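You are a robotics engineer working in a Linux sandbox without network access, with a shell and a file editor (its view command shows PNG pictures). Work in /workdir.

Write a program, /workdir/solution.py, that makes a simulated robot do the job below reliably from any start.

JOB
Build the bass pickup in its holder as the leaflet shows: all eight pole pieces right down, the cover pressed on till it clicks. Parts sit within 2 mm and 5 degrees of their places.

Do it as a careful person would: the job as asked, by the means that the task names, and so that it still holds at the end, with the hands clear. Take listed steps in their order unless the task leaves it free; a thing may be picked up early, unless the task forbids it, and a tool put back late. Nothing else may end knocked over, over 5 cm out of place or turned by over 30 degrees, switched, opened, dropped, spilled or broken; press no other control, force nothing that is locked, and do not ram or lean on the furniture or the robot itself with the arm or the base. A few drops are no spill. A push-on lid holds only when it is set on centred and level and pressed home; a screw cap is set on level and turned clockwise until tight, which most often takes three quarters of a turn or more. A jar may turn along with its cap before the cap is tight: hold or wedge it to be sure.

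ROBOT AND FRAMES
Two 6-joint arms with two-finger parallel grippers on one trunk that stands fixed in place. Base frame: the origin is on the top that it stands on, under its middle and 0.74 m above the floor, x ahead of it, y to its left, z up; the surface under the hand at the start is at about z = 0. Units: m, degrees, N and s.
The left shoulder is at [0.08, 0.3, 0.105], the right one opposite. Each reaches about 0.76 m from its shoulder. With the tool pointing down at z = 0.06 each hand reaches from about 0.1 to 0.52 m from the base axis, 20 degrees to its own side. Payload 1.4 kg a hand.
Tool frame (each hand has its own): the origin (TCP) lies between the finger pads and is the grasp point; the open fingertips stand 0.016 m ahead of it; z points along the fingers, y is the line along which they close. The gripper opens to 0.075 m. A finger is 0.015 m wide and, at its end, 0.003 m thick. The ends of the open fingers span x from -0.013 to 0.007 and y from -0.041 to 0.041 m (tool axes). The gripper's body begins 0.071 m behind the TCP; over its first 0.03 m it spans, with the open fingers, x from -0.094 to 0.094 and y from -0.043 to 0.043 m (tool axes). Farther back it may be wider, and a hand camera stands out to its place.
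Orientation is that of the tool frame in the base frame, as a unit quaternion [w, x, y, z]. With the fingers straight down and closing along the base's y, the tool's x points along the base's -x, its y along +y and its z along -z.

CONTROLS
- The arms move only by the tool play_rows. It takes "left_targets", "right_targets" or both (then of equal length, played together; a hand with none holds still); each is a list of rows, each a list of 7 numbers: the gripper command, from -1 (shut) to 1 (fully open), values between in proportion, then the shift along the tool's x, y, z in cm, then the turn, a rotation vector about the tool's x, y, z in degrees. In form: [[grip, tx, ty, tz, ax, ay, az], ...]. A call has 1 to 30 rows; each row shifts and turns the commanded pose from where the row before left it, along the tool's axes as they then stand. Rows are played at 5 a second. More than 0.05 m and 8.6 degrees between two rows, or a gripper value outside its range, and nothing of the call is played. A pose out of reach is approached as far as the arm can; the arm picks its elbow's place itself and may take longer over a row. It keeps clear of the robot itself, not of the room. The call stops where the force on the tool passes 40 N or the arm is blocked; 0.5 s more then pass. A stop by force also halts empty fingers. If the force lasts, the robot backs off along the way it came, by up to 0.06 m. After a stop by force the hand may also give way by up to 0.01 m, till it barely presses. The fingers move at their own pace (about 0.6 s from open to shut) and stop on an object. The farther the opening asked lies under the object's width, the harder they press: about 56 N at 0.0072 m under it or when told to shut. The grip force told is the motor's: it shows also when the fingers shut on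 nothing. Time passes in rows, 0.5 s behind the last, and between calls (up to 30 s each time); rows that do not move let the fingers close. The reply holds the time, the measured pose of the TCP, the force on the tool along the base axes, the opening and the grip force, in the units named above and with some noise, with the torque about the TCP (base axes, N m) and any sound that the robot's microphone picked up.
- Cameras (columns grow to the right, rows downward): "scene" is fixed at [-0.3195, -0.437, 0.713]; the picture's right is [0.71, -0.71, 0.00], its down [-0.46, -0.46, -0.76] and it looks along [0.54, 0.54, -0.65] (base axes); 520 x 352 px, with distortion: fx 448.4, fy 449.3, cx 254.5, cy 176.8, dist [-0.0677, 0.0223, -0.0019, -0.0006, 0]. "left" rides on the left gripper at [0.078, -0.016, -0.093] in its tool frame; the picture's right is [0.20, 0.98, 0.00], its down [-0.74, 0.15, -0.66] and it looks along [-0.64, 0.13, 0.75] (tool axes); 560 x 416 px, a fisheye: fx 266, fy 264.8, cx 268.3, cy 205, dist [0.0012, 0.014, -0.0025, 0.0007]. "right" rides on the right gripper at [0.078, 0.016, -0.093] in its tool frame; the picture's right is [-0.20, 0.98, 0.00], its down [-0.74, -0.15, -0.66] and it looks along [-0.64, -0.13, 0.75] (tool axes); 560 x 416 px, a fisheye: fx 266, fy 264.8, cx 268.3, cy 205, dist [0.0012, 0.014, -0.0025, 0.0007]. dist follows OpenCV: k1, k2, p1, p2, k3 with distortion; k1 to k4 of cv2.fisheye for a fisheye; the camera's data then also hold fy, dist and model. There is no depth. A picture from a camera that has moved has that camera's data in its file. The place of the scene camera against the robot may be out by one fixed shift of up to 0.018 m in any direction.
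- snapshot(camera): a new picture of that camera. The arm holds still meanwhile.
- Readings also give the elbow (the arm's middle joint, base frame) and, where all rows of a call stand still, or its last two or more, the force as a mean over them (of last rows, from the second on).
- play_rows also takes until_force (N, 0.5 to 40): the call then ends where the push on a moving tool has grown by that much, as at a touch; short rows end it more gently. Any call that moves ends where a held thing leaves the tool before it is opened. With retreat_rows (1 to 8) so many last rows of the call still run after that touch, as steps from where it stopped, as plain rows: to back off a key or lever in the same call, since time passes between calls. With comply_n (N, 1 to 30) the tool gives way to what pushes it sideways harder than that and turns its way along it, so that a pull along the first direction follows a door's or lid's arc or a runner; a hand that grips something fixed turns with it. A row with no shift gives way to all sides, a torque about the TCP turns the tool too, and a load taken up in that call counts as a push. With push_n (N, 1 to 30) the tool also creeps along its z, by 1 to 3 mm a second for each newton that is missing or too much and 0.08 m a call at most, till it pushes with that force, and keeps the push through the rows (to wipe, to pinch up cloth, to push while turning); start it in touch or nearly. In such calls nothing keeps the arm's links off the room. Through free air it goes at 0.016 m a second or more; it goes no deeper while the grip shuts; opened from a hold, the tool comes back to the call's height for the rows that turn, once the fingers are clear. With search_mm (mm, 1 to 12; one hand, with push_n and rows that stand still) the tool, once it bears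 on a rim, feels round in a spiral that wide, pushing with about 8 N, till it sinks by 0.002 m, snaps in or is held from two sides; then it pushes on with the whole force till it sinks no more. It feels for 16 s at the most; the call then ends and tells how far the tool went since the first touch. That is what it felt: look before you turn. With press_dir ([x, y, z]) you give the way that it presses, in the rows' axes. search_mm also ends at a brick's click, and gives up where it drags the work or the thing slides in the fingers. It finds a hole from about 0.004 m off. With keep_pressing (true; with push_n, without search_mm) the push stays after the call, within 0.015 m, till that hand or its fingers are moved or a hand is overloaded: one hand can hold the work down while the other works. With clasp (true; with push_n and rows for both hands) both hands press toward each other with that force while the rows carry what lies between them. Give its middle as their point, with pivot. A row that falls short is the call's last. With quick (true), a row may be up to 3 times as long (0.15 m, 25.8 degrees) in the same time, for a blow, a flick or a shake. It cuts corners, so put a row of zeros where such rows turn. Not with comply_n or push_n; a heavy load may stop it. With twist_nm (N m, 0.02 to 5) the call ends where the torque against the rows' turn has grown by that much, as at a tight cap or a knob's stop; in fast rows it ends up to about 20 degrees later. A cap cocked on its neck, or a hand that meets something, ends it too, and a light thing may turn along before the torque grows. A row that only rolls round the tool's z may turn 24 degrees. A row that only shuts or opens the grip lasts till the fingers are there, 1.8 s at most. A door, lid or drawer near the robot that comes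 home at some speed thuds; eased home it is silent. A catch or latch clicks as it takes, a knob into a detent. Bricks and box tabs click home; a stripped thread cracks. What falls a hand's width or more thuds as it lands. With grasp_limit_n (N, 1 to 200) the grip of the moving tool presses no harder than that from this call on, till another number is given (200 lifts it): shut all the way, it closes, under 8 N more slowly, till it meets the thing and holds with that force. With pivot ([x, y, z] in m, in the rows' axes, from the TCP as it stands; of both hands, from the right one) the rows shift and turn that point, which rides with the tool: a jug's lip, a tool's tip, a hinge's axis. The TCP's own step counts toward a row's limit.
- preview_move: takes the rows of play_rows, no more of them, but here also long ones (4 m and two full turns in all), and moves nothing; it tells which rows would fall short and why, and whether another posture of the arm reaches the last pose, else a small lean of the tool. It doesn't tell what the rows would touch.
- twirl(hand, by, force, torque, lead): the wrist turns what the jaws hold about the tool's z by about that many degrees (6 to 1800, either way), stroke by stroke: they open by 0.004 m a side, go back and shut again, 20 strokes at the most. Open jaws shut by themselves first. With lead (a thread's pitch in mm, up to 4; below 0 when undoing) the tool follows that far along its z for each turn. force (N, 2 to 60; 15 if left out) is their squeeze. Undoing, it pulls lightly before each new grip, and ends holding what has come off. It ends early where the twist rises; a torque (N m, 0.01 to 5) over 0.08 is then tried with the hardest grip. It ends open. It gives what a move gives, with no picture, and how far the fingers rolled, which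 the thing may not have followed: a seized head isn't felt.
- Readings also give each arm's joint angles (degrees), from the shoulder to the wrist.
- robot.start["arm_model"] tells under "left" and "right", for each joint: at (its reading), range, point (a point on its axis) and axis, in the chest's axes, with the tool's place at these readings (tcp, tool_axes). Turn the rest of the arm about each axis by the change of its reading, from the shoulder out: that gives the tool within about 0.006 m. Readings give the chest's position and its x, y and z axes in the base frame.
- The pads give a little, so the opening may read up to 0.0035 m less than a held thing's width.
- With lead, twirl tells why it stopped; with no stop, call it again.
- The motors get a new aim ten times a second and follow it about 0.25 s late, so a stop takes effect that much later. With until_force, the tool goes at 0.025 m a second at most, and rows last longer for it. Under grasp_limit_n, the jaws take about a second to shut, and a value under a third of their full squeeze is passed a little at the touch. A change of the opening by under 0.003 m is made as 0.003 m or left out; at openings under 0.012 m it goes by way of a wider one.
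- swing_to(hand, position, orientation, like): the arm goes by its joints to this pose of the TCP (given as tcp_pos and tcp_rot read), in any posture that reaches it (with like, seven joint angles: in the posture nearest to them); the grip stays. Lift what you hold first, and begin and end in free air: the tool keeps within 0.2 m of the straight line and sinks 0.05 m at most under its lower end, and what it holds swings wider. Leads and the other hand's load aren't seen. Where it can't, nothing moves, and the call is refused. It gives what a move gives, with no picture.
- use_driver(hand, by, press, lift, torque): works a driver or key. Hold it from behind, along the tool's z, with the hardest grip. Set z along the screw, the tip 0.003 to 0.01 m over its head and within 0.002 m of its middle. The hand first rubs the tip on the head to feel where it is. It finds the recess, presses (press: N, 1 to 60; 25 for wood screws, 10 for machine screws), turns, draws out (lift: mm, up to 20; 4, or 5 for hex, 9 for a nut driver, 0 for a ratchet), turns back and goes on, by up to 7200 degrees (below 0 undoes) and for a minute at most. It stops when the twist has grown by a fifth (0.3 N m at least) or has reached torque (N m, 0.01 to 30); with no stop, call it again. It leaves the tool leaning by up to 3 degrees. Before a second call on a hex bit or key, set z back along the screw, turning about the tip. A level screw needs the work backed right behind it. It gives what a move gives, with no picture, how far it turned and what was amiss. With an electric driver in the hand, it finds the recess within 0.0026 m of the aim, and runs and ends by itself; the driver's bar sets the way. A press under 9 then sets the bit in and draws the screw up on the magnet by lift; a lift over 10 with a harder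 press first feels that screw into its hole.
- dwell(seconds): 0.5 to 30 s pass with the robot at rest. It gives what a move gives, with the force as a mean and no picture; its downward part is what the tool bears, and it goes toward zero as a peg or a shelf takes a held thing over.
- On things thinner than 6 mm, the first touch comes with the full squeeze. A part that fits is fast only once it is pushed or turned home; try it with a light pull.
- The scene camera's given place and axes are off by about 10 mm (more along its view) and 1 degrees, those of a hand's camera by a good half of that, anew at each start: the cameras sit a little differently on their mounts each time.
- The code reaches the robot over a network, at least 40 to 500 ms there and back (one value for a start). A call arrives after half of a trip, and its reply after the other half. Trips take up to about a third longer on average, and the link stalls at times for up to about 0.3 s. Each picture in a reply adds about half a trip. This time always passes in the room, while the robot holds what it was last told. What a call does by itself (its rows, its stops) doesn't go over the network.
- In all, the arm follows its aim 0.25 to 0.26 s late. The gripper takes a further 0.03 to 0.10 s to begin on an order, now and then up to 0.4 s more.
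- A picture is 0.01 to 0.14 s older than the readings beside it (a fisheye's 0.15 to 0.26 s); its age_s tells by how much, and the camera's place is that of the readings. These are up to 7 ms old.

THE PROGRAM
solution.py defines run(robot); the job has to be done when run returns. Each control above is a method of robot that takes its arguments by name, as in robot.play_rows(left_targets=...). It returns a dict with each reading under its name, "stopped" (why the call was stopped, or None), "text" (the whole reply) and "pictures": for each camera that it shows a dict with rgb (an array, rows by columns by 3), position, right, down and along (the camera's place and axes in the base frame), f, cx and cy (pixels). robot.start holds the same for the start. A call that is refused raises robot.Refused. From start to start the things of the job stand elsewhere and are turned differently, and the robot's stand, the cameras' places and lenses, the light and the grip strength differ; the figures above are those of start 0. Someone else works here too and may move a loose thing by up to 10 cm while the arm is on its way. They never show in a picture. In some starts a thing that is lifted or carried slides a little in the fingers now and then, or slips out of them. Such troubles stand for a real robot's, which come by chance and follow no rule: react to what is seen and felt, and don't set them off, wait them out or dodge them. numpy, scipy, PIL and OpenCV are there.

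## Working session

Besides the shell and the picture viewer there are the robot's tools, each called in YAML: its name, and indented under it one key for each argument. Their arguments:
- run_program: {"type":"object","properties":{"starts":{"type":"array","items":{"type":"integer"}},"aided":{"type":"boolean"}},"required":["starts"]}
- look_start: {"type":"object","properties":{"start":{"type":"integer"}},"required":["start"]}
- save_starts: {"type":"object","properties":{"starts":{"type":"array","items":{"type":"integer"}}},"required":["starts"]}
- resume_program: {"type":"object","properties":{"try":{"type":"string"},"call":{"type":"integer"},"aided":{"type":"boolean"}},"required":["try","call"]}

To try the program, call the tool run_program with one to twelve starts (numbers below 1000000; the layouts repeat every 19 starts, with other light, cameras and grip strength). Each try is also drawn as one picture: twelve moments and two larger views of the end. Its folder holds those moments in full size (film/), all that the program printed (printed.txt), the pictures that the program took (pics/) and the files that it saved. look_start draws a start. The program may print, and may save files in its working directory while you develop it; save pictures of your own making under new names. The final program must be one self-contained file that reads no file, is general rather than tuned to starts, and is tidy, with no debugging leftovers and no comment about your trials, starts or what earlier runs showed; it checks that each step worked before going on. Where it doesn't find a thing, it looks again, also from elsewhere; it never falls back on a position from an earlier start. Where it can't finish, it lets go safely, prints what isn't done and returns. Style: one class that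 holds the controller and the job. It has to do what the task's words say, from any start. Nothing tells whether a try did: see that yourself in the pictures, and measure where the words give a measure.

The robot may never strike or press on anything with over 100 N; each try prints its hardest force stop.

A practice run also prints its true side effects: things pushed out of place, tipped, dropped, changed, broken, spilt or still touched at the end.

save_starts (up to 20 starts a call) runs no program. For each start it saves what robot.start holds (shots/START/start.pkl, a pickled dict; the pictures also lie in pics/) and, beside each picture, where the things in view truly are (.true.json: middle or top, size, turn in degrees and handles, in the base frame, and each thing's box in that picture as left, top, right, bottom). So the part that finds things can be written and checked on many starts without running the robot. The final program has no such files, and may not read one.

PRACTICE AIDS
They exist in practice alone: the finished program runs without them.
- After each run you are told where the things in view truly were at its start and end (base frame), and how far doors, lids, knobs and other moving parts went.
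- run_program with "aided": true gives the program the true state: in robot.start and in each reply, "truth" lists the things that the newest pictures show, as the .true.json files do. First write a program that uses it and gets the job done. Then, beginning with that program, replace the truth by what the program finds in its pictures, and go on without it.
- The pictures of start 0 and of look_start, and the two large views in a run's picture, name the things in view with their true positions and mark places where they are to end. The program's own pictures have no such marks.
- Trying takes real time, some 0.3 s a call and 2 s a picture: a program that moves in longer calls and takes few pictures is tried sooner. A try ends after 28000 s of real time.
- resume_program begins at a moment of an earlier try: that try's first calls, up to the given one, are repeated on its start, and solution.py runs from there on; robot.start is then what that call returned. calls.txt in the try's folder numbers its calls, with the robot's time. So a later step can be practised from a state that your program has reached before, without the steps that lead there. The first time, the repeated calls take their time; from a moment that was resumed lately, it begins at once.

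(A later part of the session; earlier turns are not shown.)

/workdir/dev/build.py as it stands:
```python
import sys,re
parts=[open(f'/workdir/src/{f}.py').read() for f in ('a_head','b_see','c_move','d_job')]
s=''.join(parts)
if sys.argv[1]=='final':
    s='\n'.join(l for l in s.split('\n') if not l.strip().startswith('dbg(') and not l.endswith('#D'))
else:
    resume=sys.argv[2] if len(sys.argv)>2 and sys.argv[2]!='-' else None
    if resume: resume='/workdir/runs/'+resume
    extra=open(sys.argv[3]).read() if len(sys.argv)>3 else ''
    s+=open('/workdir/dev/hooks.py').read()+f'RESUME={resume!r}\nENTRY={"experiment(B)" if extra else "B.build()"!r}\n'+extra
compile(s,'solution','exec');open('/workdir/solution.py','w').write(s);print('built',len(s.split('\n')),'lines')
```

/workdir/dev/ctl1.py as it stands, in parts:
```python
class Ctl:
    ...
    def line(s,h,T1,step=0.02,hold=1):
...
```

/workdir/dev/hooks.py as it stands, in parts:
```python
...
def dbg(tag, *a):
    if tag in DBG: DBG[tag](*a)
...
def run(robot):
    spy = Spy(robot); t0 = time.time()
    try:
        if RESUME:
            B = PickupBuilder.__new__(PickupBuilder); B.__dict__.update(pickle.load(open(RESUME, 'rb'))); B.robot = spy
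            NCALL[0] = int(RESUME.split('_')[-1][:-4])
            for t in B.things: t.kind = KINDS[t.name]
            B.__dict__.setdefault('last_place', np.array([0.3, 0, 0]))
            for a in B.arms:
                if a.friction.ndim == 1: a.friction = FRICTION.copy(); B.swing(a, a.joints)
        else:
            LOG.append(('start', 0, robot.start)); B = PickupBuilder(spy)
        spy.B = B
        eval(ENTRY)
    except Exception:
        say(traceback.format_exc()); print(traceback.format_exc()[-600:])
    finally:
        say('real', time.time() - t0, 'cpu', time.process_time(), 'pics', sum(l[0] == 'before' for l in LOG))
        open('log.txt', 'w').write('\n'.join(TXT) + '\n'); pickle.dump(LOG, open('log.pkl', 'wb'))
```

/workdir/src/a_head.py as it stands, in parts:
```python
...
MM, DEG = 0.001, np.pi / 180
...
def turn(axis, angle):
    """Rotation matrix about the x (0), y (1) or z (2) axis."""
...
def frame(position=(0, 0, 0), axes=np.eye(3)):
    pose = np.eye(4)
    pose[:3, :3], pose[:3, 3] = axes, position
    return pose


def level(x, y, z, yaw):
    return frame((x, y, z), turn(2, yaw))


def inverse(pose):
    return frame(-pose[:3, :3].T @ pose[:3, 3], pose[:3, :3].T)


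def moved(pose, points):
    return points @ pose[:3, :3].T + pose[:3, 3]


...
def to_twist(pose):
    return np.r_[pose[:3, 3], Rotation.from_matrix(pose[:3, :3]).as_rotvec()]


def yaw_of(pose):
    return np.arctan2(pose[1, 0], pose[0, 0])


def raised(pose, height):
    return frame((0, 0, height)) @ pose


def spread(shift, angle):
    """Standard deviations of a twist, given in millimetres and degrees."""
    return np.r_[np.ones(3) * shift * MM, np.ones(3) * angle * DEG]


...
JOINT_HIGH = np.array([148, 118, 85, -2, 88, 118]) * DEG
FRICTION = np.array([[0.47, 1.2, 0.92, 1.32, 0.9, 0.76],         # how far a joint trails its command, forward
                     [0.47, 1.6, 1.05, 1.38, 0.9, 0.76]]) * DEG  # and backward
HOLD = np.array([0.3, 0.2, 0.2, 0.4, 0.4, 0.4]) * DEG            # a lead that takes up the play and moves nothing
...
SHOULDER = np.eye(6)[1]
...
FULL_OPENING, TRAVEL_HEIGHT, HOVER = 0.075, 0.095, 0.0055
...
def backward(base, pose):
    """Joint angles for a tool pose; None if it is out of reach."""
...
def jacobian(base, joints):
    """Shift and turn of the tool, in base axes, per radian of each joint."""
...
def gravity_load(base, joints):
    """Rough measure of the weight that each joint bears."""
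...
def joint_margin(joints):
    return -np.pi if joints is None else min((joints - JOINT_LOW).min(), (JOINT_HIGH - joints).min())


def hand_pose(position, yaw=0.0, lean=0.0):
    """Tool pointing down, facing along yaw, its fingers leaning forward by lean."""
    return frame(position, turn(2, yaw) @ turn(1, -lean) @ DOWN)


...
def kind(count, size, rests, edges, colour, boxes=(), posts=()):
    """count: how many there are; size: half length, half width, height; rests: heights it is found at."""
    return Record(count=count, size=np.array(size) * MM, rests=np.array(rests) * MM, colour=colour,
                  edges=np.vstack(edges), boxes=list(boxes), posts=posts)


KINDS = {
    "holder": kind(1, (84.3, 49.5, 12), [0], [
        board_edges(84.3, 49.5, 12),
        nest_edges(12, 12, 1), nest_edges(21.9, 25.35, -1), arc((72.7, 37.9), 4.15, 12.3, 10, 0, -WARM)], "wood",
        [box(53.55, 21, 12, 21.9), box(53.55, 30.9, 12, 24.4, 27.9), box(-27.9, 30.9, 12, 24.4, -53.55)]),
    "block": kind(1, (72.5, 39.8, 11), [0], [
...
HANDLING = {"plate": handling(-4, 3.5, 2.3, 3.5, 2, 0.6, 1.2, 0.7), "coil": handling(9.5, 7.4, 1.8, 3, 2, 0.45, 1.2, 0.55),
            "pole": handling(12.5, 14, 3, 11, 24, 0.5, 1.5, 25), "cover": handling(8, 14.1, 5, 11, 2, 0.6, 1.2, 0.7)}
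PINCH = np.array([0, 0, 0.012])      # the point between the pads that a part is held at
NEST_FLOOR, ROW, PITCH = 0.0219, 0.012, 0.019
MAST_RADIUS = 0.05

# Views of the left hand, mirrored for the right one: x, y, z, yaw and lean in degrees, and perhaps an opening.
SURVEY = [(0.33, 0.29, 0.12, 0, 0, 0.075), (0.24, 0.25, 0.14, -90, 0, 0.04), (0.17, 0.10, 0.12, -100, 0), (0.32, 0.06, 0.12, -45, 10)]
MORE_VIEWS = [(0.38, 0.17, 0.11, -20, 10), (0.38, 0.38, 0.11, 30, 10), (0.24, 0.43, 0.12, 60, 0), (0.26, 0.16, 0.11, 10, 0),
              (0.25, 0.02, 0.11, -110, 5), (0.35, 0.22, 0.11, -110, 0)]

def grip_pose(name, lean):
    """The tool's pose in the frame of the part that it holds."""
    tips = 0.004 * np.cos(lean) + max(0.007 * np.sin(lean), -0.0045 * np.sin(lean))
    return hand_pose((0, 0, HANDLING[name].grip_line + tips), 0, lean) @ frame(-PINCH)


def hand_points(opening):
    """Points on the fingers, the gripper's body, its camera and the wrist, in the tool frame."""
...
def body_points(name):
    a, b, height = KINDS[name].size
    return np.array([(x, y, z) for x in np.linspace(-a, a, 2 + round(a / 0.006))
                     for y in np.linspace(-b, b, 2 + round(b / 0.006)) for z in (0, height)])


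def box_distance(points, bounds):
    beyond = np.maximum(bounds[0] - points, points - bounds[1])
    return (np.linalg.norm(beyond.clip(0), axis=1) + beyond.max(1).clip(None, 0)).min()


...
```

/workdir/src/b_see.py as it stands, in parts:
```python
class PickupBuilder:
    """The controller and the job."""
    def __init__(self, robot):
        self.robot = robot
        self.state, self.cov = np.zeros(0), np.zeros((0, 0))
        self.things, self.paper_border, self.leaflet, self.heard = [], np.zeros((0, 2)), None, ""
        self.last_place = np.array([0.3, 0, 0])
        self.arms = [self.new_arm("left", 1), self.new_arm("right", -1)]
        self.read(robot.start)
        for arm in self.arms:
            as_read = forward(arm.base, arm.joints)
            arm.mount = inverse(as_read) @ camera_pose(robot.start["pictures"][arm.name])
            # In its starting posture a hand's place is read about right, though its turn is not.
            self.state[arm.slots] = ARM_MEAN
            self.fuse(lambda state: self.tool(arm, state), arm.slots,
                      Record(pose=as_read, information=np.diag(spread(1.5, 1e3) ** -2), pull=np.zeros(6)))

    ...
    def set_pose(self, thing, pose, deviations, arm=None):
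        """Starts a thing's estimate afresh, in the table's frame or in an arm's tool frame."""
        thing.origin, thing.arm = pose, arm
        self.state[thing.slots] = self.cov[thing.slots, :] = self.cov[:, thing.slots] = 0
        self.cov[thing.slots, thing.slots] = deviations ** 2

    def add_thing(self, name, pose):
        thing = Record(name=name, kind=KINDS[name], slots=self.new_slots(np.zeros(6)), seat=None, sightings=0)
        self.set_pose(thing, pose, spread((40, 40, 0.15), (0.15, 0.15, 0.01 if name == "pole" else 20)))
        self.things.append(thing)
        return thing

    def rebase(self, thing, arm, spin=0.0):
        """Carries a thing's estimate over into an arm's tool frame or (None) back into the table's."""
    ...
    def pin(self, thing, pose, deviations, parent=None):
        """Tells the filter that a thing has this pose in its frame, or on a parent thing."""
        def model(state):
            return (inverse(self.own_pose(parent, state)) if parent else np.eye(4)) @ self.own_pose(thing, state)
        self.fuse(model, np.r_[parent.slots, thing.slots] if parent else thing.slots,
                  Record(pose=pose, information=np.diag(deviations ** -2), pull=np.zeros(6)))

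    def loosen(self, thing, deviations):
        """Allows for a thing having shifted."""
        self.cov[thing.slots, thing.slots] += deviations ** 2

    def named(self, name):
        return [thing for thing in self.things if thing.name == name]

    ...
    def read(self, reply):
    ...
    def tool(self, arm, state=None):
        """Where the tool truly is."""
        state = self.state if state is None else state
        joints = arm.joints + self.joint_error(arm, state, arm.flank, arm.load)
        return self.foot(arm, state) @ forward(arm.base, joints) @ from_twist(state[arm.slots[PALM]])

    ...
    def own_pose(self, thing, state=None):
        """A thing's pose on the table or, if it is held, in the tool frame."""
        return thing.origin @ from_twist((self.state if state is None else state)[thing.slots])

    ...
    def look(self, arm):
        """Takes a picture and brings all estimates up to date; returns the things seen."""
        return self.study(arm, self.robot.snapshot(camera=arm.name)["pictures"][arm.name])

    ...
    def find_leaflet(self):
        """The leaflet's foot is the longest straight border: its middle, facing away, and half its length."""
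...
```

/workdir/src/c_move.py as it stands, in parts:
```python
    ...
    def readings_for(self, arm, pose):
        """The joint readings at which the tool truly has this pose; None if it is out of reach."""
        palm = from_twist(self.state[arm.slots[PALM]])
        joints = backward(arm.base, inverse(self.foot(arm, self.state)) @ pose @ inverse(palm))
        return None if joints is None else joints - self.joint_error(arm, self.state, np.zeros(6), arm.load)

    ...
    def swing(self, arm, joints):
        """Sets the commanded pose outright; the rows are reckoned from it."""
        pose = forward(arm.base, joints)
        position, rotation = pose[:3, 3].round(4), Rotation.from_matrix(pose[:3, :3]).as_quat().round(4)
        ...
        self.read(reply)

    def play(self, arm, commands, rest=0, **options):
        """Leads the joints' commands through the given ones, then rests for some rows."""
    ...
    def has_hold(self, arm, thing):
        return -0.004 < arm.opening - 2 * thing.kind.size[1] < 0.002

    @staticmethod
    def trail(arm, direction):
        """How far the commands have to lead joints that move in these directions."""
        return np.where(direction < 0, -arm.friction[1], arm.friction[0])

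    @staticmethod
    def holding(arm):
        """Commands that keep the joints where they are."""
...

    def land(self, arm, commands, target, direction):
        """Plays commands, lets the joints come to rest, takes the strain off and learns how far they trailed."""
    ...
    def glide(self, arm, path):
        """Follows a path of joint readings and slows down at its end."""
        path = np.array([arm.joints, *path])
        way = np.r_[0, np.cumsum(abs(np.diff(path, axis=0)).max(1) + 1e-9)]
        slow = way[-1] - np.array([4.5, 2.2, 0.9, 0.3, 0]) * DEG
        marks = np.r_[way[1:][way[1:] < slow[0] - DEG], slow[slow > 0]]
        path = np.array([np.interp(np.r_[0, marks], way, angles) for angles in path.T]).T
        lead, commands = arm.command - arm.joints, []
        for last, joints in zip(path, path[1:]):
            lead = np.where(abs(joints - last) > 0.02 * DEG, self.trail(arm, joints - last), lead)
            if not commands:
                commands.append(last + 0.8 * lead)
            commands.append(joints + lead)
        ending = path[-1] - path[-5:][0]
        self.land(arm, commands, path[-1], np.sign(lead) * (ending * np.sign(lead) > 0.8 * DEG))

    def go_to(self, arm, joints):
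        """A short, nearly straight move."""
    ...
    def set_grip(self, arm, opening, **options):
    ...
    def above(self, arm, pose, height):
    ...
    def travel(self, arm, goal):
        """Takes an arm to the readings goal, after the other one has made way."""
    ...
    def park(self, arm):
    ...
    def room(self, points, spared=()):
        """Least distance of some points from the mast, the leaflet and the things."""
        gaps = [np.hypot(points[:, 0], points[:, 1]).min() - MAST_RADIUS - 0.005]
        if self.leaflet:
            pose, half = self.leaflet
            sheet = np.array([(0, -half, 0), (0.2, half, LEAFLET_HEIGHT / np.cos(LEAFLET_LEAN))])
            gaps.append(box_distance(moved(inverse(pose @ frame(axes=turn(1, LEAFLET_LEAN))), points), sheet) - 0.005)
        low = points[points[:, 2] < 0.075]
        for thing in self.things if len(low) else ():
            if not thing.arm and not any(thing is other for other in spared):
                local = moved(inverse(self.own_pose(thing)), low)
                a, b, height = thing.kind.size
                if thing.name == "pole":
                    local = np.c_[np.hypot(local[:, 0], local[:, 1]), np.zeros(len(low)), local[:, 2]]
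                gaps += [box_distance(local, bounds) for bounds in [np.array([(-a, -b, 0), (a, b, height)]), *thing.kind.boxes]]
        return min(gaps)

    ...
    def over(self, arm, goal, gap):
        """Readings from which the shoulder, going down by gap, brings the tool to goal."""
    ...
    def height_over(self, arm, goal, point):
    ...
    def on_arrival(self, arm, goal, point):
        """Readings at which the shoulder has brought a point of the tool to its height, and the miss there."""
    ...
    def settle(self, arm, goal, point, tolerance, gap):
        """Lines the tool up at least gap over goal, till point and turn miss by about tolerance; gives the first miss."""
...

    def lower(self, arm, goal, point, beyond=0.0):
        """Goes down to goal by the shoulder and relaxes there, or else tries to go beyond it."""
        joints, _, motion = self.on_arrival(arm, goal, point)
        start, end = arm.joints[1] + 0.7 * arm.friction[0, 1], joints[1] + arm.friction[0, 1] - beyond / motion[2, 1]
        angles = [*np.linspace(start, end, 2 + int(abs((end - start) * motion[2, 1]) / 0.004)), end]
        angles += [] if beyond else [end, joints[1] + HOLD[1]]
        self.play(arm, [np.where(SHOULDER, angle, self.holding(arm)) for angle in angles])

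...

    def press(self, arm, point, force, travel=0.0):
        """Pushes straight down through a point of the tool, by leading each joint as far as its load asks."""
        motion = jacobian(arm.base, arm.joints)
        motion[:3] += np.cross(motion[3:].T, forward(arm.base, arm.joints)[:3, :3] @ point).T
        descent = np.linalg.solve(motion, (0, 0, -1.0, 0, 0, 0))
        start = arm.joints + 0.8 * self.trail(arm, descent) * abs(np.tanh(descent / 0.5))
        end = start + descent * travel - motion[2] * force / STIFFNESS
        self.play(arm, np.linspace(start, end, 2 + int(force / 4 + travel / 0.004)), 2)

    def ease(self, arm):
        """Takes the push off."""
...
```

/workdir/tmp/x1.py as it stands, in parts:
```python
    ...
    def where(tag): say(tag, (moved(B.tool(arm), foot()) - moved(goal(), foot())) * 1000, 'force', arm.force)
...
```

View /workdir/tmp/a.png

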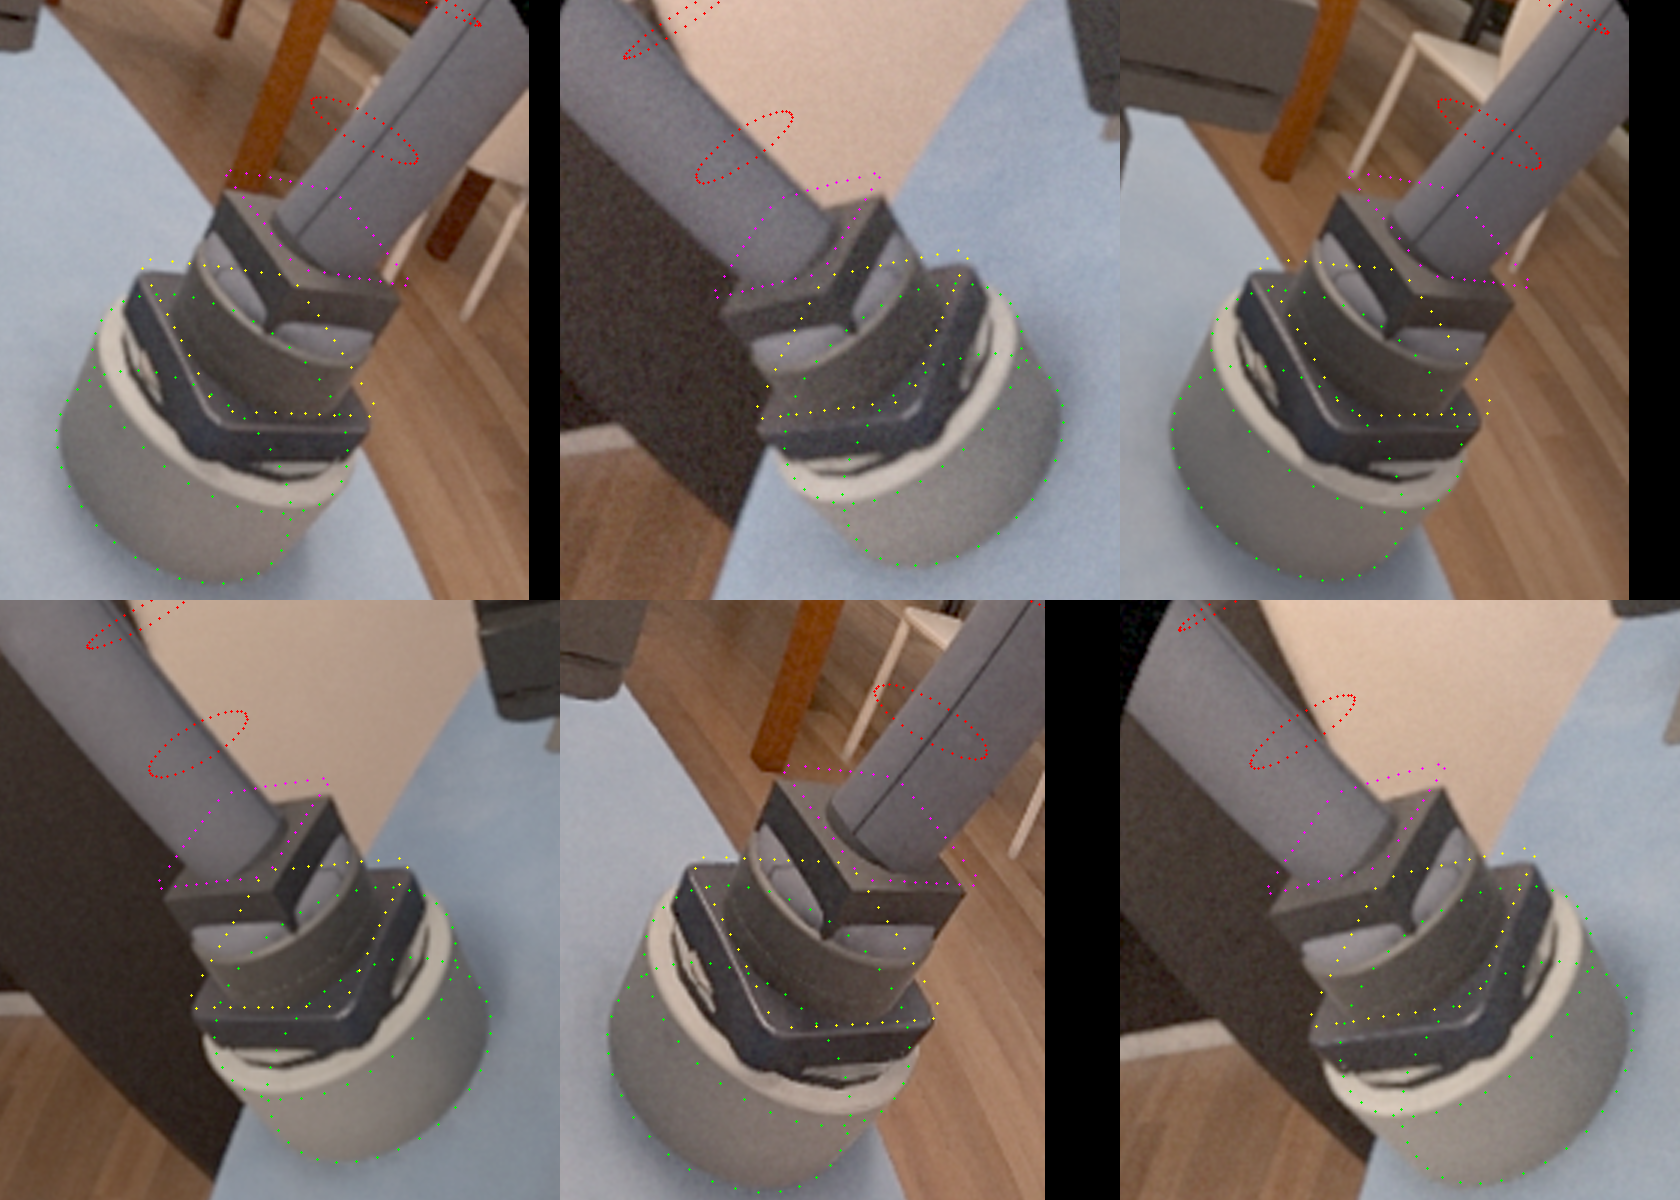

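```bash
cd /workdir && python3 - <<'E'
p='src/a_head.py';s=open(p).read()
s=s.replace("MAST_RADIUS = 0.05\n","MAST = np.array([(0.065, 0.075, 0.105, 0.115), (0.05, 0.035, 0.035, 0.02)])      # heights and radii\nREST_SIZE = np.array([0.06, 0.02, 0.018])\n")
s=s.replace("[[0.47, 1.2, 0.92, 1.32, 0.9, 0.76], ","[[0.5, 1.12, 0.95, 1.25, 0.9, 0.78],")
s=s.replace("[0.47, 1.6, 1.05, 1.38, 0.9, 0.76]]) * DEG  #","[0.5, 1.55, 1.2, 1.25, 0.9, 0.78]]) * DEG   #")
s=s.replace("""def grip_pose(name, lean):
    \"\"\"The tool's pose in the frame of the part that it holds.\"\"\"
    tips = 0.004 * np.cos(lean) + max(0.007 * np.sin(lean), -0.0045 * np.sin(lean))
    return hand_pose((0, 0, HANDLING[name].grip_line + tips), 0, lean) @ frame(-PINCH)
""","""def grip_pose(line, lean):
    \"\"\"The tool's pose in the frame of a part, with its fingertips at the height line.\"\"\"
    tips = 0.004 * np.cos(lean) + max(0.007 * np.sin(lean), -0.0045 * np.sin(lean))
    return hand_pose((0, 0, line + tips), 0, lean) @ frame(-PINCH)
""")
s=s.replace("PINCH = np.array","LEANS = np.array([5, 10, 0, 15, -5, 20, -10, 25, -16, 30, 35]) * DEG\nPINCH = np.array")
open(p,'w').write(s)

p='src/c_move.py';s=open(p).read()
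s=s.replace('''    def trail(arm, direction):
        """How far the commands have to lead joints that move in these directions."""
        return np.where(direction < 0, -arm.friction[1], arm.friction[0])
''','''    def trail(arm, direction, joints=None):
        """How far the commands have to lead joints that move in these directions; the shoulder's friction grows with its load."""
        load = arm.load if joints is None else gravity_load(arm.base, joints)
        return np.where(direction < 0, -arm.friction[1], arm.friction[0]) * np.where(SHOULDER, 0.45 + 0.15 * abs(load), 1)
''')
s=s.replace("self.trail(arm, joints - last), lead)","self.trail(arm, joints - last, joints), lead)")
s=s.replace("gaps = [np.hypot(points[:, 0], points[:, 1]).min() - MAST_RADIUS - 0.005]","""gaps = [(np.hypot(points[:, 0], points[:, 1]) - np.interp(points[:, 2], *MAST)).min() - 0.006]
        if self.rest is not None:
            gaps.append(box_distance(moved(inverse(self.rest), points), np.array([REST_SIZE * (-1, -1, 0), REST_SIZE])))""")
a=s.index("    def lower(");b=s.index("    def press(")
s=s[:a]+'''    def shoulder_path(self, arm, angle):
        """Commands that take the shoulder alone to an angle."""
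        lead = self.trail(arm, SHOULDER * (angle - arm.joints[1]))[1]
        count = 2 + int(abs(angle - arm.joints[1]) / ((0.7 if lead > 0 else 1.3) * DEG))
        return [np.where(SHOULDER, command, self.holding(arm)) for command in np.linspace(arm.joints[1] + 0.8 * lead, angle + lead, count)]

    def turn_shoulder(self, arm, angle):
        target = np.where(SHOULDER, angle, arm.joints)
        self.land(arm, self.shoulder_path(arm, angle), target, np.sign(target - arm.joints))

    def lower(self, arm, goal, point):
        """Goes down to goal by the shoulder; tells whether it got there."""
        for beyond in (0, 0.0015, 0.003):
            self.turn_shoulder(arm, self.on_arrival(arm, raised(goal, -beyond), point)[0][1])
            if self.height_over(arm, goal, point) < 0.0018:
                return True
        return False

    def touch(self, arm, goal, point):
        """Goes down by the shoulder till the tool bears lightly at goal."""
        self.play(arm, self.shoulder_path(arm, self.on_arrival(arm, raised(goal, -0.003), point)[0][1]), 1)

    def rise(self, arm, height):
        self.turn_shoulder(arm, arm.joints[1] + height / jacobian(arm.base, arm.joints)[2, 1])

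'''+s[b:]
open(p,'w').write(s)

p='src/b_see.py';s=open(p).read()
s=s.replace("        self.last_place = np.array([0.3, 0, 0])\n","        self.last_place, self.rest = np.array([0.3, 0, 0]), None\n")
s=s.replace("seat=None, sightings=0)","seat=None, sightings=0, bad_grips=[])")
open(p,'w').write(s)
p='dev/hooks.py';s=open(p).read()
s=s.replace("            B.__dict__.setdefault('last_place', np.array([0.3, 0, 0]))\n","            B.__dict__.setdefault('last_place', np.array([0.3, 0, 0])); B.__dict__.setdefault('rest', None)\n            for t in B.things: t.__dict__.setdefault('bad_grips', [])\n")
open(p,'w').write(s)
E
cat > src/d_job.py <<'E'

    # ------------------------------------------------------------ choosing a grip

    def strain(self, arm, pose):
        """How awkward a tool pose is for an arm's joints; infinite where it cannot work."""
        joints = self.readings_for(arm, pose)
        margin = joint_margin(joints)
        if margin > 0:
            margin = min(margin, joint_margin(self.readings_for(arm, raised(pose, 0.008))))
        if margin < 2.5 * DEG:
            return np.inf
        return (4 * DEG / margin) ** 2 + 0.4 * joints[5] ** 2 + joints[4] ** 2 + joints[1] ** 2

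    def best_turn(self, arm, name, place, grip, opening, spared, shunned=()):
        """Cost and turn of the best of the ways in which the hand can hold a part at a place."""
        points, best = hand_points(opening), (np.inf, 0)
        poses = {spin: place @ level(0, 0, 0, spin) @ grip for spin in HANDLING[name].turns}
        for cost, spin in sorted((self.strain(arm, pose), spin) for spin, pose in poses.items()):
            if cost >= best[0]:
                break
            hand = moved(poses[spin], points)
            room = self.room(hand, spared)
            if room > 0.001 and hand[:, 2].min() > 0:
                cost += sum(3 for pose in shunned if np.linalg.norm(to_twist(inverse(pose) @ poses[spin]) / spread(30, 20)) < 1)
                best = min(best, (cost + 0.004 / room, spin))
        return best

    def plan(self, thing, seats, pose=None):
        """The hand, lean, turn and seat with which a part, standing at pose, is best seated; None if there is no way."""
        pose = self.pose(thing) if pose is None else pose
        width, best = 2 * thing.kind.size[1], Record(cost=np.inf)
        for lean in LEANS:
            grip = grip_pose(max(HANDLING[thing.name].grip_line, 0.0005 - pose[2, 3]), lean)
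            for arm in self.arms:
                cost = ((lean - 5 * DEG) / (12 * DEG)) ** 2 + 0.3 * arm.parked
                if cost < best.cost:
                    taking, spin = self.best_turn(arm, thing.name, pose, grip, width + 0.015, [thing], thing.bad_grips)
                    cost += taking
                for seat in seats:
                    if cost < best.cost:
                        if (arm.name, lean) not in seat.costs:
                            seat.costs[arm.name, lean] = self.seat_turn(arm, seat, grip)[0]
                        if cost + seat.costs[arm.name, lean] < best.cost:
                            best = Record(cost=cost + seat.costs[arm.name, lean], thing=thing, seat=seat, arm=arm, spin=spin, grip=grip, lean=lean)
        return best if best.cost < np.inf else None

    def seat_turn(self, arm, seat, grip):
        how, width = HANDLING[seat.name], 2 * KINDS[seat.name].size[1]
        spared = [seat.parent] + self.seated("coil") * (seat.name == "coil") if seat.parent else []
        pose = raised(self.seat_pose(seat), how.entry - how.depth if seat.parent else 0)
        return self.best_turn(arm, seat.name, pose, grip, width + 0.004, spared)

    def choose(self, seats):
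        """The easiest plan over all loose parts, unless one is so awkward that it should have the choice of seats."""
        for seat in seats:
            seat.costs = {}
        plans = [self.plan(thing, seats) for thing in self.named(seats[0].name) if not thing.seat]
        plans = sorted(filter(None, plans), key=lambda plan: plan.cost)
        return (plans[-1] if plans[-1].cost > 5 and not plans[-1].thing.bad_grips else plans[0]) if plans else None

    def free_spots(self, name):
        """Clear places on the table, as seats without a parent; those between the arms come first."""
        spots = [level(x, y, 0, yaw) for x in np.arange(0.16, 0.41, 0.04) for y in np.arange(-0.32, 0.33, 0.04) for yaw in (0, np.pi / 2)]
        spots.sort(key=lambda spot: np.linalg.norm(spot[:2, 3] - (0.25, 0)))
        return (self.new_seat(name, None, spot) for spot in spots if self.room(moved(spot, body_points(name))) > 0.025)

    def relay(self, seats):
        """A plan that takes a part to a place from which it can be seated, by the other hand or with another grip."""
        for thing in self.named(seats[0].name):
            if not thing.seat and thing.name != "plate":
                for spot, _ in zip(self.free_spots(thing.name), range(30)):
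                    plan = self.plan(thing, seats, spot.offset) and self.plan(thing, [spot])
                    if plan:
                        return plan
        return None

    @staticmethod
    def new_seat(name, parent, offset):
        return Record(name=name, parent=parent, offset=offset, costs={})

    def seat_pose(self, seat):
        return self.pose(seat.parent) @ seat.offset if seat.parent else seat.offset

    # ------------------------------------------------------------ taking and seating

    def lose(self, thing):
        """Forgets a thing that is not where it was thought to be."""
        self.last_place = self.pose(thing)[:3, 3]
        if thing.arm:
            thing.arm.held = None
        self.things = [other for other in self.things if other is not thing]

    def take(self, plan):
        thing, arm = plan.thing, plan.arm
        opening = 2 * thing.kind.size[1] + 0.015

        def goal():
            return self.pose(thing) @ level(0, 0, 0, plan.spin) @ plan.grip
        arm.grip, planned = 2 * opening / FULL_OPENING - 1, goal()
        thing.bad_grips.append(planned)
        self.travel(arm, self.above(arm, planned, 0.045))
        if id(thing) not in self.look(arm).fits:
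            self.lose(thing)
            raise InterruptedError(f"the {thing.name} is gone")
        self.leaflet = self.find_leaflet() or self.leaflet
        if (np.linalg.norm(goal()[:3, 3] - planned[:3, 3]) > 0.012
                or self.room(moved(goal(), hand_points(opening)), [thing]) < 0.0005):
            raise InterruptedError(f"the {thing.name} needs another grip")
        self.go_to(arm, self.over(arm, goal(), thing.kind.size[2] - HANDLING[thing.name].grip_line + HOVER))
        self.settle(arm, goal(), PINCH, spread(1.0, (1.5, 1.5, 10 if thing.name == "pole" else 2)), 0)
        if not self.lower(arm, goal(), PINCH):
            self.loosen(thing, spread((2, 2, 0), (0, 0, 2)))
            raise InterruptedError(f"the fingers did not get round the {thing.name}")
        dbg('say', 'lowered, left', self.height_over(arm, goal(), PINCH) * 1000)
        self.set_grip(arm, 0, grasp_limit_n=40)
        if not self.has_hold(arm, thing):
            self.set_grip(arm, opening)
            self.lose(thing)
            raise InterruptedError(f"the fingers missed the {thing.name}")
        if thing.name == "plate" and self.pose(thing)[2, 3] > 0.01 and self.rest is None:
            self.rest = level(*self.pose(thing)[:2, 3], 0, yaw_of(self.pose(thing)))
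        spin = plan.spin
        if thing.name == "pole":
            spin = yaw_of(inverse(self.pose(thing)) @ self.tool(arm) @ inverse(plan.grip))
        self.rebase(thing, arm, spin)
        held = self.own_pose(thing)
        dbg('say', 'in hand', to_twist(plan.grip @ held) / spread(1, 1), 'opening', arm.opening)
        aligned = frame(held[:3, 3] * (1, 0, 1), turn(1, np.arctan2(held[0, 2], held[2, 2])))
        self.loosen(thing, spread((0.3, 5, 0.3), (5, 0.5, 5)))
        self.pin(thing, aligned, spread((1e3, 0.25, 1e3), (0.3, 1e3, 0.3)))
        self.rise(arm, 0.015)

    def insert(self, thing, seat):
        arm, how = thing.arm, HANDLING[thing.name]
        spin = self.seat_turn(arm, seat, inverse(self.own_pose(thing)))[1]

        def goal():
            return raised(self.seat_pose(seat), how.entry) @ level(0, 0, 0, spin) @ inverse(self.own_pose(thing))

        def foot():
            return self.own_pose(thing)[:3, 3]

        def depth():
            return -self.height_over(arm, goal(), foot())
        self.travel(arm, self.above(arm, goal(), 0.025))
        self.loosen(thing, spread((0.5, 0.1, 0.5), (0.1, 0.5, 0.1)))
        self.look(arm)
        self.go_to(arm, self.over(arm, goal(), HOVER))
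        for attempt in range(5):
            self.settle(arm, goal(), foot(), 2.5 * how.tolerance, 0.002)
            self.look(arm)
            self.settle(arm, goal(), foot(), how.tolerance, 0.002)
            self.touch(arm, goal(), foot())
            dbg('say', 'touch: depth', depth() * 1000, 'miss', self.on_arrival(arm, goal(), foot())[1] / spread(1, 1), 'force', arm.force)
            self.press(arm, foot(), 8)
            dbg('say', 'pressed: depth', (moved(goal(), foot()) - moved(self.tool(arm), foot())) * 1000, 'force', arm.force)
            if depth() > how.caught:
                break
            self.look(arm)
            self.rise(arm, 0.004)
        else:
            raise InterruptedError(f"the {thing.name} does not go in")
        if depth() < how.depth - 0.0015:
            self.press(arm, foot(), 8, how.depth - depth())
            dbg('say', 'pressed: depth', (moved(goal(), foot()) - moved(self.tool(arm), foot())) * 1000, 'force', arm.force)
        if thing.name == "cover":
            for force in (15, 25, 32):
                self.press(arm, foot(), force)
                dbg('say', 'pressed: depth', force, (moved(goal(), foot()) - moved(self.tool(arm), foot())) * 1000, 'force', arm.force)
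                if "click" in self.heard:
                    break
        self.let_go(thing, seat, spin)
        self.look(arm)
        dbg('say', 'seated', to_twist(inverse(self.seat_pose(seat) @ level(0, 0, 0, spin)) @ self.pose(thing)) / spread(1, 1))

    def let_go(self, thing, seat, spin):
        arm = thing.arm
        self.ease(arm)
        self.rebase(thing, None)
        self.set_grip(arm, 2 * thing.kind.size[1] + 0.005)
        self.loosen(thing, spread((1, 1, 10), (2, 2, 2)))
        thing.bad_grips = []
        if seat.parent:
            thing.seat = seat
            self.pin(thing, seat.offset @ level(0, 0, 0, spin),
                     spread((0.3, 0.3, 1.0), (0.5, 0.3, 0.4 if thing.name != "pole" else 1e3)), seat.parent)
        else:
            self.pin(thing, seat.offset @ level(0, 0, 0, spin), spread((1e3, 1e3, 0.15), (0.15, 0.15, 1e3)))
        self.rise(arm, 0.022)

    def set_down(self, thing, spot=None):
        """Stands a held part on a spot, or else on the first free one that the hand can reach."""
        arm, grip, foot = thing.arm, inverse(self.own_pose(thing)), self.own_pose(thing)[:3, 3]
        spots = [spot] if spot else self.free_spots(thing.name)
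        if thing.name == "plate" and self.rest is not None:
            spots = [self.new_seat("plate", None, raised(self.rest, REST_SIZE[2]))]
        for spot in spots:
            cost, spin = self.seat_turn(arm, spot, grip)
            if cost < np.inf:
                goal = spot.offset @ level(0, 0, 0, spin) @ grip
                self.travel(arm, self.over(arm, goal, 0.01))
                self.touch(arm, goal, foot)
                self.press(arm, foot, 4)
                self.let_go(thing, spot, spin)
                self.look(arm)
                return
        raise RuntimeError(f"there is no free place for the {thing.name}")

    def fill(self, seats):
        """Puts a part on each of some seats."""
        setbacks = 0
        while seats := [seat for seat in seats if not any(thing.seat is seat for thing in self.things)]:
            try:
                for arm in self.arms:
                    if arm.held:
                        self.set_down(arm.held)
                plan = self.choose(seats) or self.relay(seats) or self.search(seats)
                dbg('say', '=== fill', plan.thing.name, plan.arm.name, 'lean', plan.lean / DEG, 'cost', plan.cost, self.pose(plan.thing)[:3, 3], self.seat_pose(plan.seat)[:3, 3])
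                self.heard = ""
                self.take(plan)
                if not plan.seat.parent:
                    self.set_down(plan.thing, plan.seat)
                    raise InterruptedError(f"a {plan.thing.name} had to be moved nearer first")
                self.insert(plan.thing, plan.seat)
                setbacks = 0
            except InterruptedError as setback:
                dbg('say', 'SETBACK', setback)
                setbacks += 1
                if setbacks > 7:
                    raise RuntimeError(str(setback)) from setback
                print(f"Going on after a setback: {setback}.")
            dbg('checkpoint', self)

    # ------------------------------------------------------------ looking around

    def view(self, arm, x, y, z, yaw, lean, opening=0.02):
        arm.grip = 2 * opening / FULL_OPENING - 1
        self.travel(arm, backward(arm.base, hand_pose((x, y * arm.side, z), yaw * DEG * arm.side, lean * DEG)))
        return self.look(arm)

    def survey(self):
        for arm in self.arms:
            self.swing(arm, backward(arm.base, hand_pose((0.33, 0.29 * arm.side, 0.12))))
        for arm in self.arms[::-1]:
            for view in SURVEY:
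                self.view(arm, *view)
        self.leaflet = self.find_leaflet()
        dbg('say', 'survey', [thing.name for thing in self.things])
        dbg('checkpoint', self)

    def search(self, seats):
        """Looks from more and more places till a part for the seats is found."""
        views = [(arm, view) for arm in self.arms for view in SURVEY + MORE_VIEWS]
        views.sort(key=lambda pair: np.linalg.norm(self.last_place[:2] - np.multiply(pair[1][:2], (1, pair[0].side))))
        for arm, view in views[:3] + sorted(views[3:], key=lambda pair: pair[0] is not views[2][0]):
            self.view(arm, *view)
            plan = self.choose(seats) or self.relay(seats)
            if plan:
                return plan
        raise RuntimeError(f"no {seats[0].name} was found within reach")

    # ------------------------------------------------------------ the job

    def seated(self, name):
        return [thing for thing in self.named(name) if thing.seat]

    def seats_on(self, parent, name, places):
        taken = [thing.seat.offset[:3, 3] for thing in self.seated(name) if thing.seat.parent is parent]  #D
        places = [place for place in places if not any(np.allclose(place, other) for other in taken)]  #D
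        return [self.new_seat(name, parent, frame(place)) for place in places]

    def build(self):
        if not self.things:
            self.survey()
        self.fill(self.seats_on(self.named("holder")[0], "plate", [(0, 0, NEST_FLOOR)]))
        plate = self.seated("plate")[0]
        self.fill(self.seats_on(plate, "coil", [(0, y, plate.kind.size[2]) for y in (-ROW, ROW)]))
        for coil in sorted(self.seated("coil"), key=lambda coil: self.pose(coil)[0, 3]):
            self.fill(self.seats_on(coil, "pole", [(x, 0, 0) for x in np.arange(-1.5, 2) * PITCH]))
        self.fill(self.seats_on(plate, "cover", [(0, 0, plate.kind.size[2])]))
        for arm in self.arms:
            if not arm.parked:
                self.park(arm)


def run(robot):
    PickupBuilder(robot).build()
E
cat > tmp/pl3.py <<'E'
exec(open('dev/off.py').read())
D=pickle.load(open('tmp/surveyed.pkl','rb'))
for st in range(int(sys.argv[1]),19,2):
    B=PickupBuilder.__new__(PickupBuilder);B.__dict__.update(D[st]);B.rest=None;H=B.named('holder')[0];txt='';t0=time.time()
    for t in B.things: t.bad_grips=[];t.kind=KINDS[t.name]
    def fill(seats):
        global txt
        while seats:
            p=B.choose(seats)
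            if not p:
                L=[t for t in B.named(seats[0].name) if not t.seat];r=B.relay(seats)
                txt+=' X(%s %s relay %s)'%(seats[0].name,[B.pose(t)[:2,3] for t in L],r and r.seat.offset[:2,3]);return
            txt+=' %s%d/%.0f'%(p.arm.name[0],round(p.lean/DEG),p.cost);t=p.thing
            if t.name=='plate': B.rest=level(*B.pose(t)[:2,3],0,yaw_of(B.pose(t)))
            B.set_pose(t,B.seat_pose(p.seat),spread(1,1));t.seat=p.seat;seats=[s for s in seats if s is not p.seat]
            for a in B.arms: a.parked=a is not p.arm
        txt+=' |'
    B.fill=fill;B.park=lambda a:0;B.build();print(st,'%.3f'%B.pose(H)[1,3],txt,'%.0fs'%(time.time()-t0),flush=True)
E
python3 tmp/pl3.py 0 > tmp/o0.txt 2>&1 & python3 tmp/pl3.py 1 > tmp/o1.txt 2>&1; wait; sort -n tmp/o0.txt tmp/o1.txt
```

```text
0 0.074  l5/2 | l5/1 l5/1 | l5/1 l5/1 l10/2 l10/2 | l10/2 r5/2 r5/2 r5/3 | r5/2 | 9s
1 0.075  l5/1 | l5/1 l5/2 | r35/10 l5/1 r10/2 r10/2 | r5/2 l10/2 l10/3 r10/3 | r5/2 | 12s
2 0.025  l5/2 | l10/1 l5/2 | l5/1 r5/1 r10/2 r10/2 | r5/2 r10/2 r5/3 r10/3 | r5/2 | 8s
3 0.225  l0/2 | l5/1 l5/2 | l5/1 l5/1 l5/1 l5/2 | l5/2 l10/2 l5/2 l5/3 | l5/3 | 9s
4 0.125  l5/1 | l5/1 l10/1 | l5/1 l5/1 l10/2 l10/3 | l10/2 l10/2 l10/3 r10/3 | l10/3 | 9s
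5 0.124  l5/1 | l5/2 l0/2 | l5/1 l5/1 l10/2 l10/2 | l10/2 l10/2 l10/3 r10/3 | r15/4 | 9s
6 0.024  l5/1 | l5/1 l5/2 | r5/1 r5/1 r10/2 r10/2 | r5/2 r5/2 r5/2 r10/3 | r5/2 | 7s
7 0.024  l5/2 | l5/1 l5/2 | l5/1 r5/1 r10/2 r10/2 | r5/2 r10/2 r5/2 r5/3 | r5/2 | 8s
8 0.075  l5/1 | l5/1 l5/2 | l5/1 l5/1 l10/2 r10/2 | r5/2 r10/3 r10/3 l10/3 | r10/3 | 9s
9 0.025  l5/1 | l5/1 l5/2 | l5/1 r5/1 r10/2 r10/2 | r5/2 r10/2 r5/3 r10/3 | r10/3 | 7s
10 -0.026  l5/2 | r5/1 l5/2 | r5/1 r5/1 r10/2 r10/2 | r5/1 r5/2 r5/2 r5/2 | r5/2 | 7s
11 0.074  l5/1 | l5/1 l5/2 | l5/1 l5/1 l10/2 r10/2 | r5/2 r10/2 r10/3 l10/3 | r5/3 | 9s
12 0.075  l5/1 | l5/1 l5/1 | l5/1 l5/1 r10/2 r10/3 | r5/2 l10/3 l10/3 r10/3 | r5/3 | 10s
13 0.025  l5/1 | l5/1 l10/1 | l5/1 r5/2 r10/2 r10/2 | r5/2 r10/2 r5/3 X(pole [] relay None) r5/3 | 7s
14 0.125  l5/2 | l5/1 l5/1 | l5/6 l5/1 l5/2 r10/2 | l10/2 l10/2 l10/3 r10/3 | r15/3 | 11s
15 0.025  l5/2 | l5/1 r10/2 | r5/1 r5/1 r10/2 r10/2 | r5/2 r5/2 r5/3 X(pole [] relay None) r5/2 | 7s
16 0.024  l5/1 | l5/1 l5/1 | l5/1 r5/1 r10/2 r10/2 | r5/2 r5/2 r10/3 r10/3 | r5/3 | 10s
17 0.123  l5/1 | l5/1 l5/1 | l5/1 l5/1 l5/2 l10/2 | l10/2 l10/2 l10/3 r10/3 | l10/3 | 8s
18 -0.075  r5/1 | r10/2 l10/2 | r5/1 r5/1 r10/2 r5/2 | r5/1 r5/2 r5/2 r5/2 | r10/2 | 7s
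```

```bash
cd /workdir && python3 dev/build.py dev
```

```text
built 1533 lines
```

run_program:
  starts: [1]
  aided: true

```text
start 1: the program ran to its end; ended at 711 s after 302 calls; force stops 0; side effects: none; picture: runs/015_start1/film.png
truly, at the start (base frame, m): pickup baseplate middle [0.191, 0.207, 0.023], turned -102.0 degrees; pickup coil middle [0.397, 0.042, 0.007], turned -100.0 degrees; pickup coil middle [0.392, 0.258, 0.007], turned -175.0 degrees; pole piece middle [0.245, -0.145, 0.015], turned -79.0 degrees; pole piece middle [0.387, -0.259, 0.011], turned 53.0 degrees; pole piece middle [0.274, -0.065, 0.015], turned -79.0 degrees; pole piece middle [0.281, -0.101, 0.015], turned -79.0 degrees; pole piece middle [0.288, -0.136, 0.015], turned -79.0 degrees; pole piece middle [0.275, -0.252, 0.011], turned -150.0 degrees; pickup cover middle [0.415, -0.157, 0.009], turned -92.0 degrees; leaflet middle [0.605, 0.152, 0.133], turned -92.0 degrees; pole block middle [0.263, -0.123, 0.006], turned -79.0 degrees; plate rest middle [0.191, 0.207, 0.009], turned -102.0 degrees
truly, at the end (base frame, m): pickup baseplate middle [0.312, 0.075, 0.027], turned -90.0 degrees; pickup coil middle [0.323, 0.075, 0.032], turned -90.0 degrees; pickup coil middle [0.299, 0.074, 0.032], turned 90.0 degrees; pole piece middle [0.299, 0.103, 0.036], turned -54.0 degrees; pole piece middle [0.067, -0.026, 0.011], turned 3.0 degrees; pole piece middle [0.299, 0.084, 0.036], turned -50.0 degrees; pole piece middle [0.299, 0.065, 0.036], turned 128.0 degrees; pole piece middle [0.323, 0.103, 0.036], turned -19.0 degrees; pole piece middle [0.323, 0.065, 0.036], turned -16.0 degrees; pole piece middle [0.323, 0.046, 0.036], turned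 -125.0 degrees; pole piece middle [0.299, 0.046, 0.036], turned -150.0 degrees; pickup cover middle [0.415, -0.157, 0.009], turned -92.0 degrees; pole block middle [0.264, -0.123, 0.006], turned -79.0 degrees; plate rest middle [0.191, 0.207, 0.009], turned -102.0 degrees; leaflet middle [0.605, 0.152, 0.133], turned -92.0 degrees
Going on after a setback: the coil does not go in.
Going on after a setback: the pole is gone.
Going on after a setback: the pole is gone.
Going on after a setback: the pole is gone.
Going on after a setback: the pole is gone.
Going on after a setback: the pole is gone.
^^^^^^^^^^^^^^^^^^^^^^^^^^^
  File "solution.py", line 952, in play
    self.swing(arm, arm.joints)
    ~~~~~~~~~~^^^^^^^^^^^^^^^^^
  File "solution.py", line 928, in swing
    reply = self.robot.swing_to(hand=arm.name, position=position.tolist(), orientation=np.roll(rotation, 1).tolist())
  File "solution.py", line 1508, in f
    r = getattr(s.r, name)(**k)
           ~~~~~~~~~~~~^^
Refused: it found no way there; nothing moved
```

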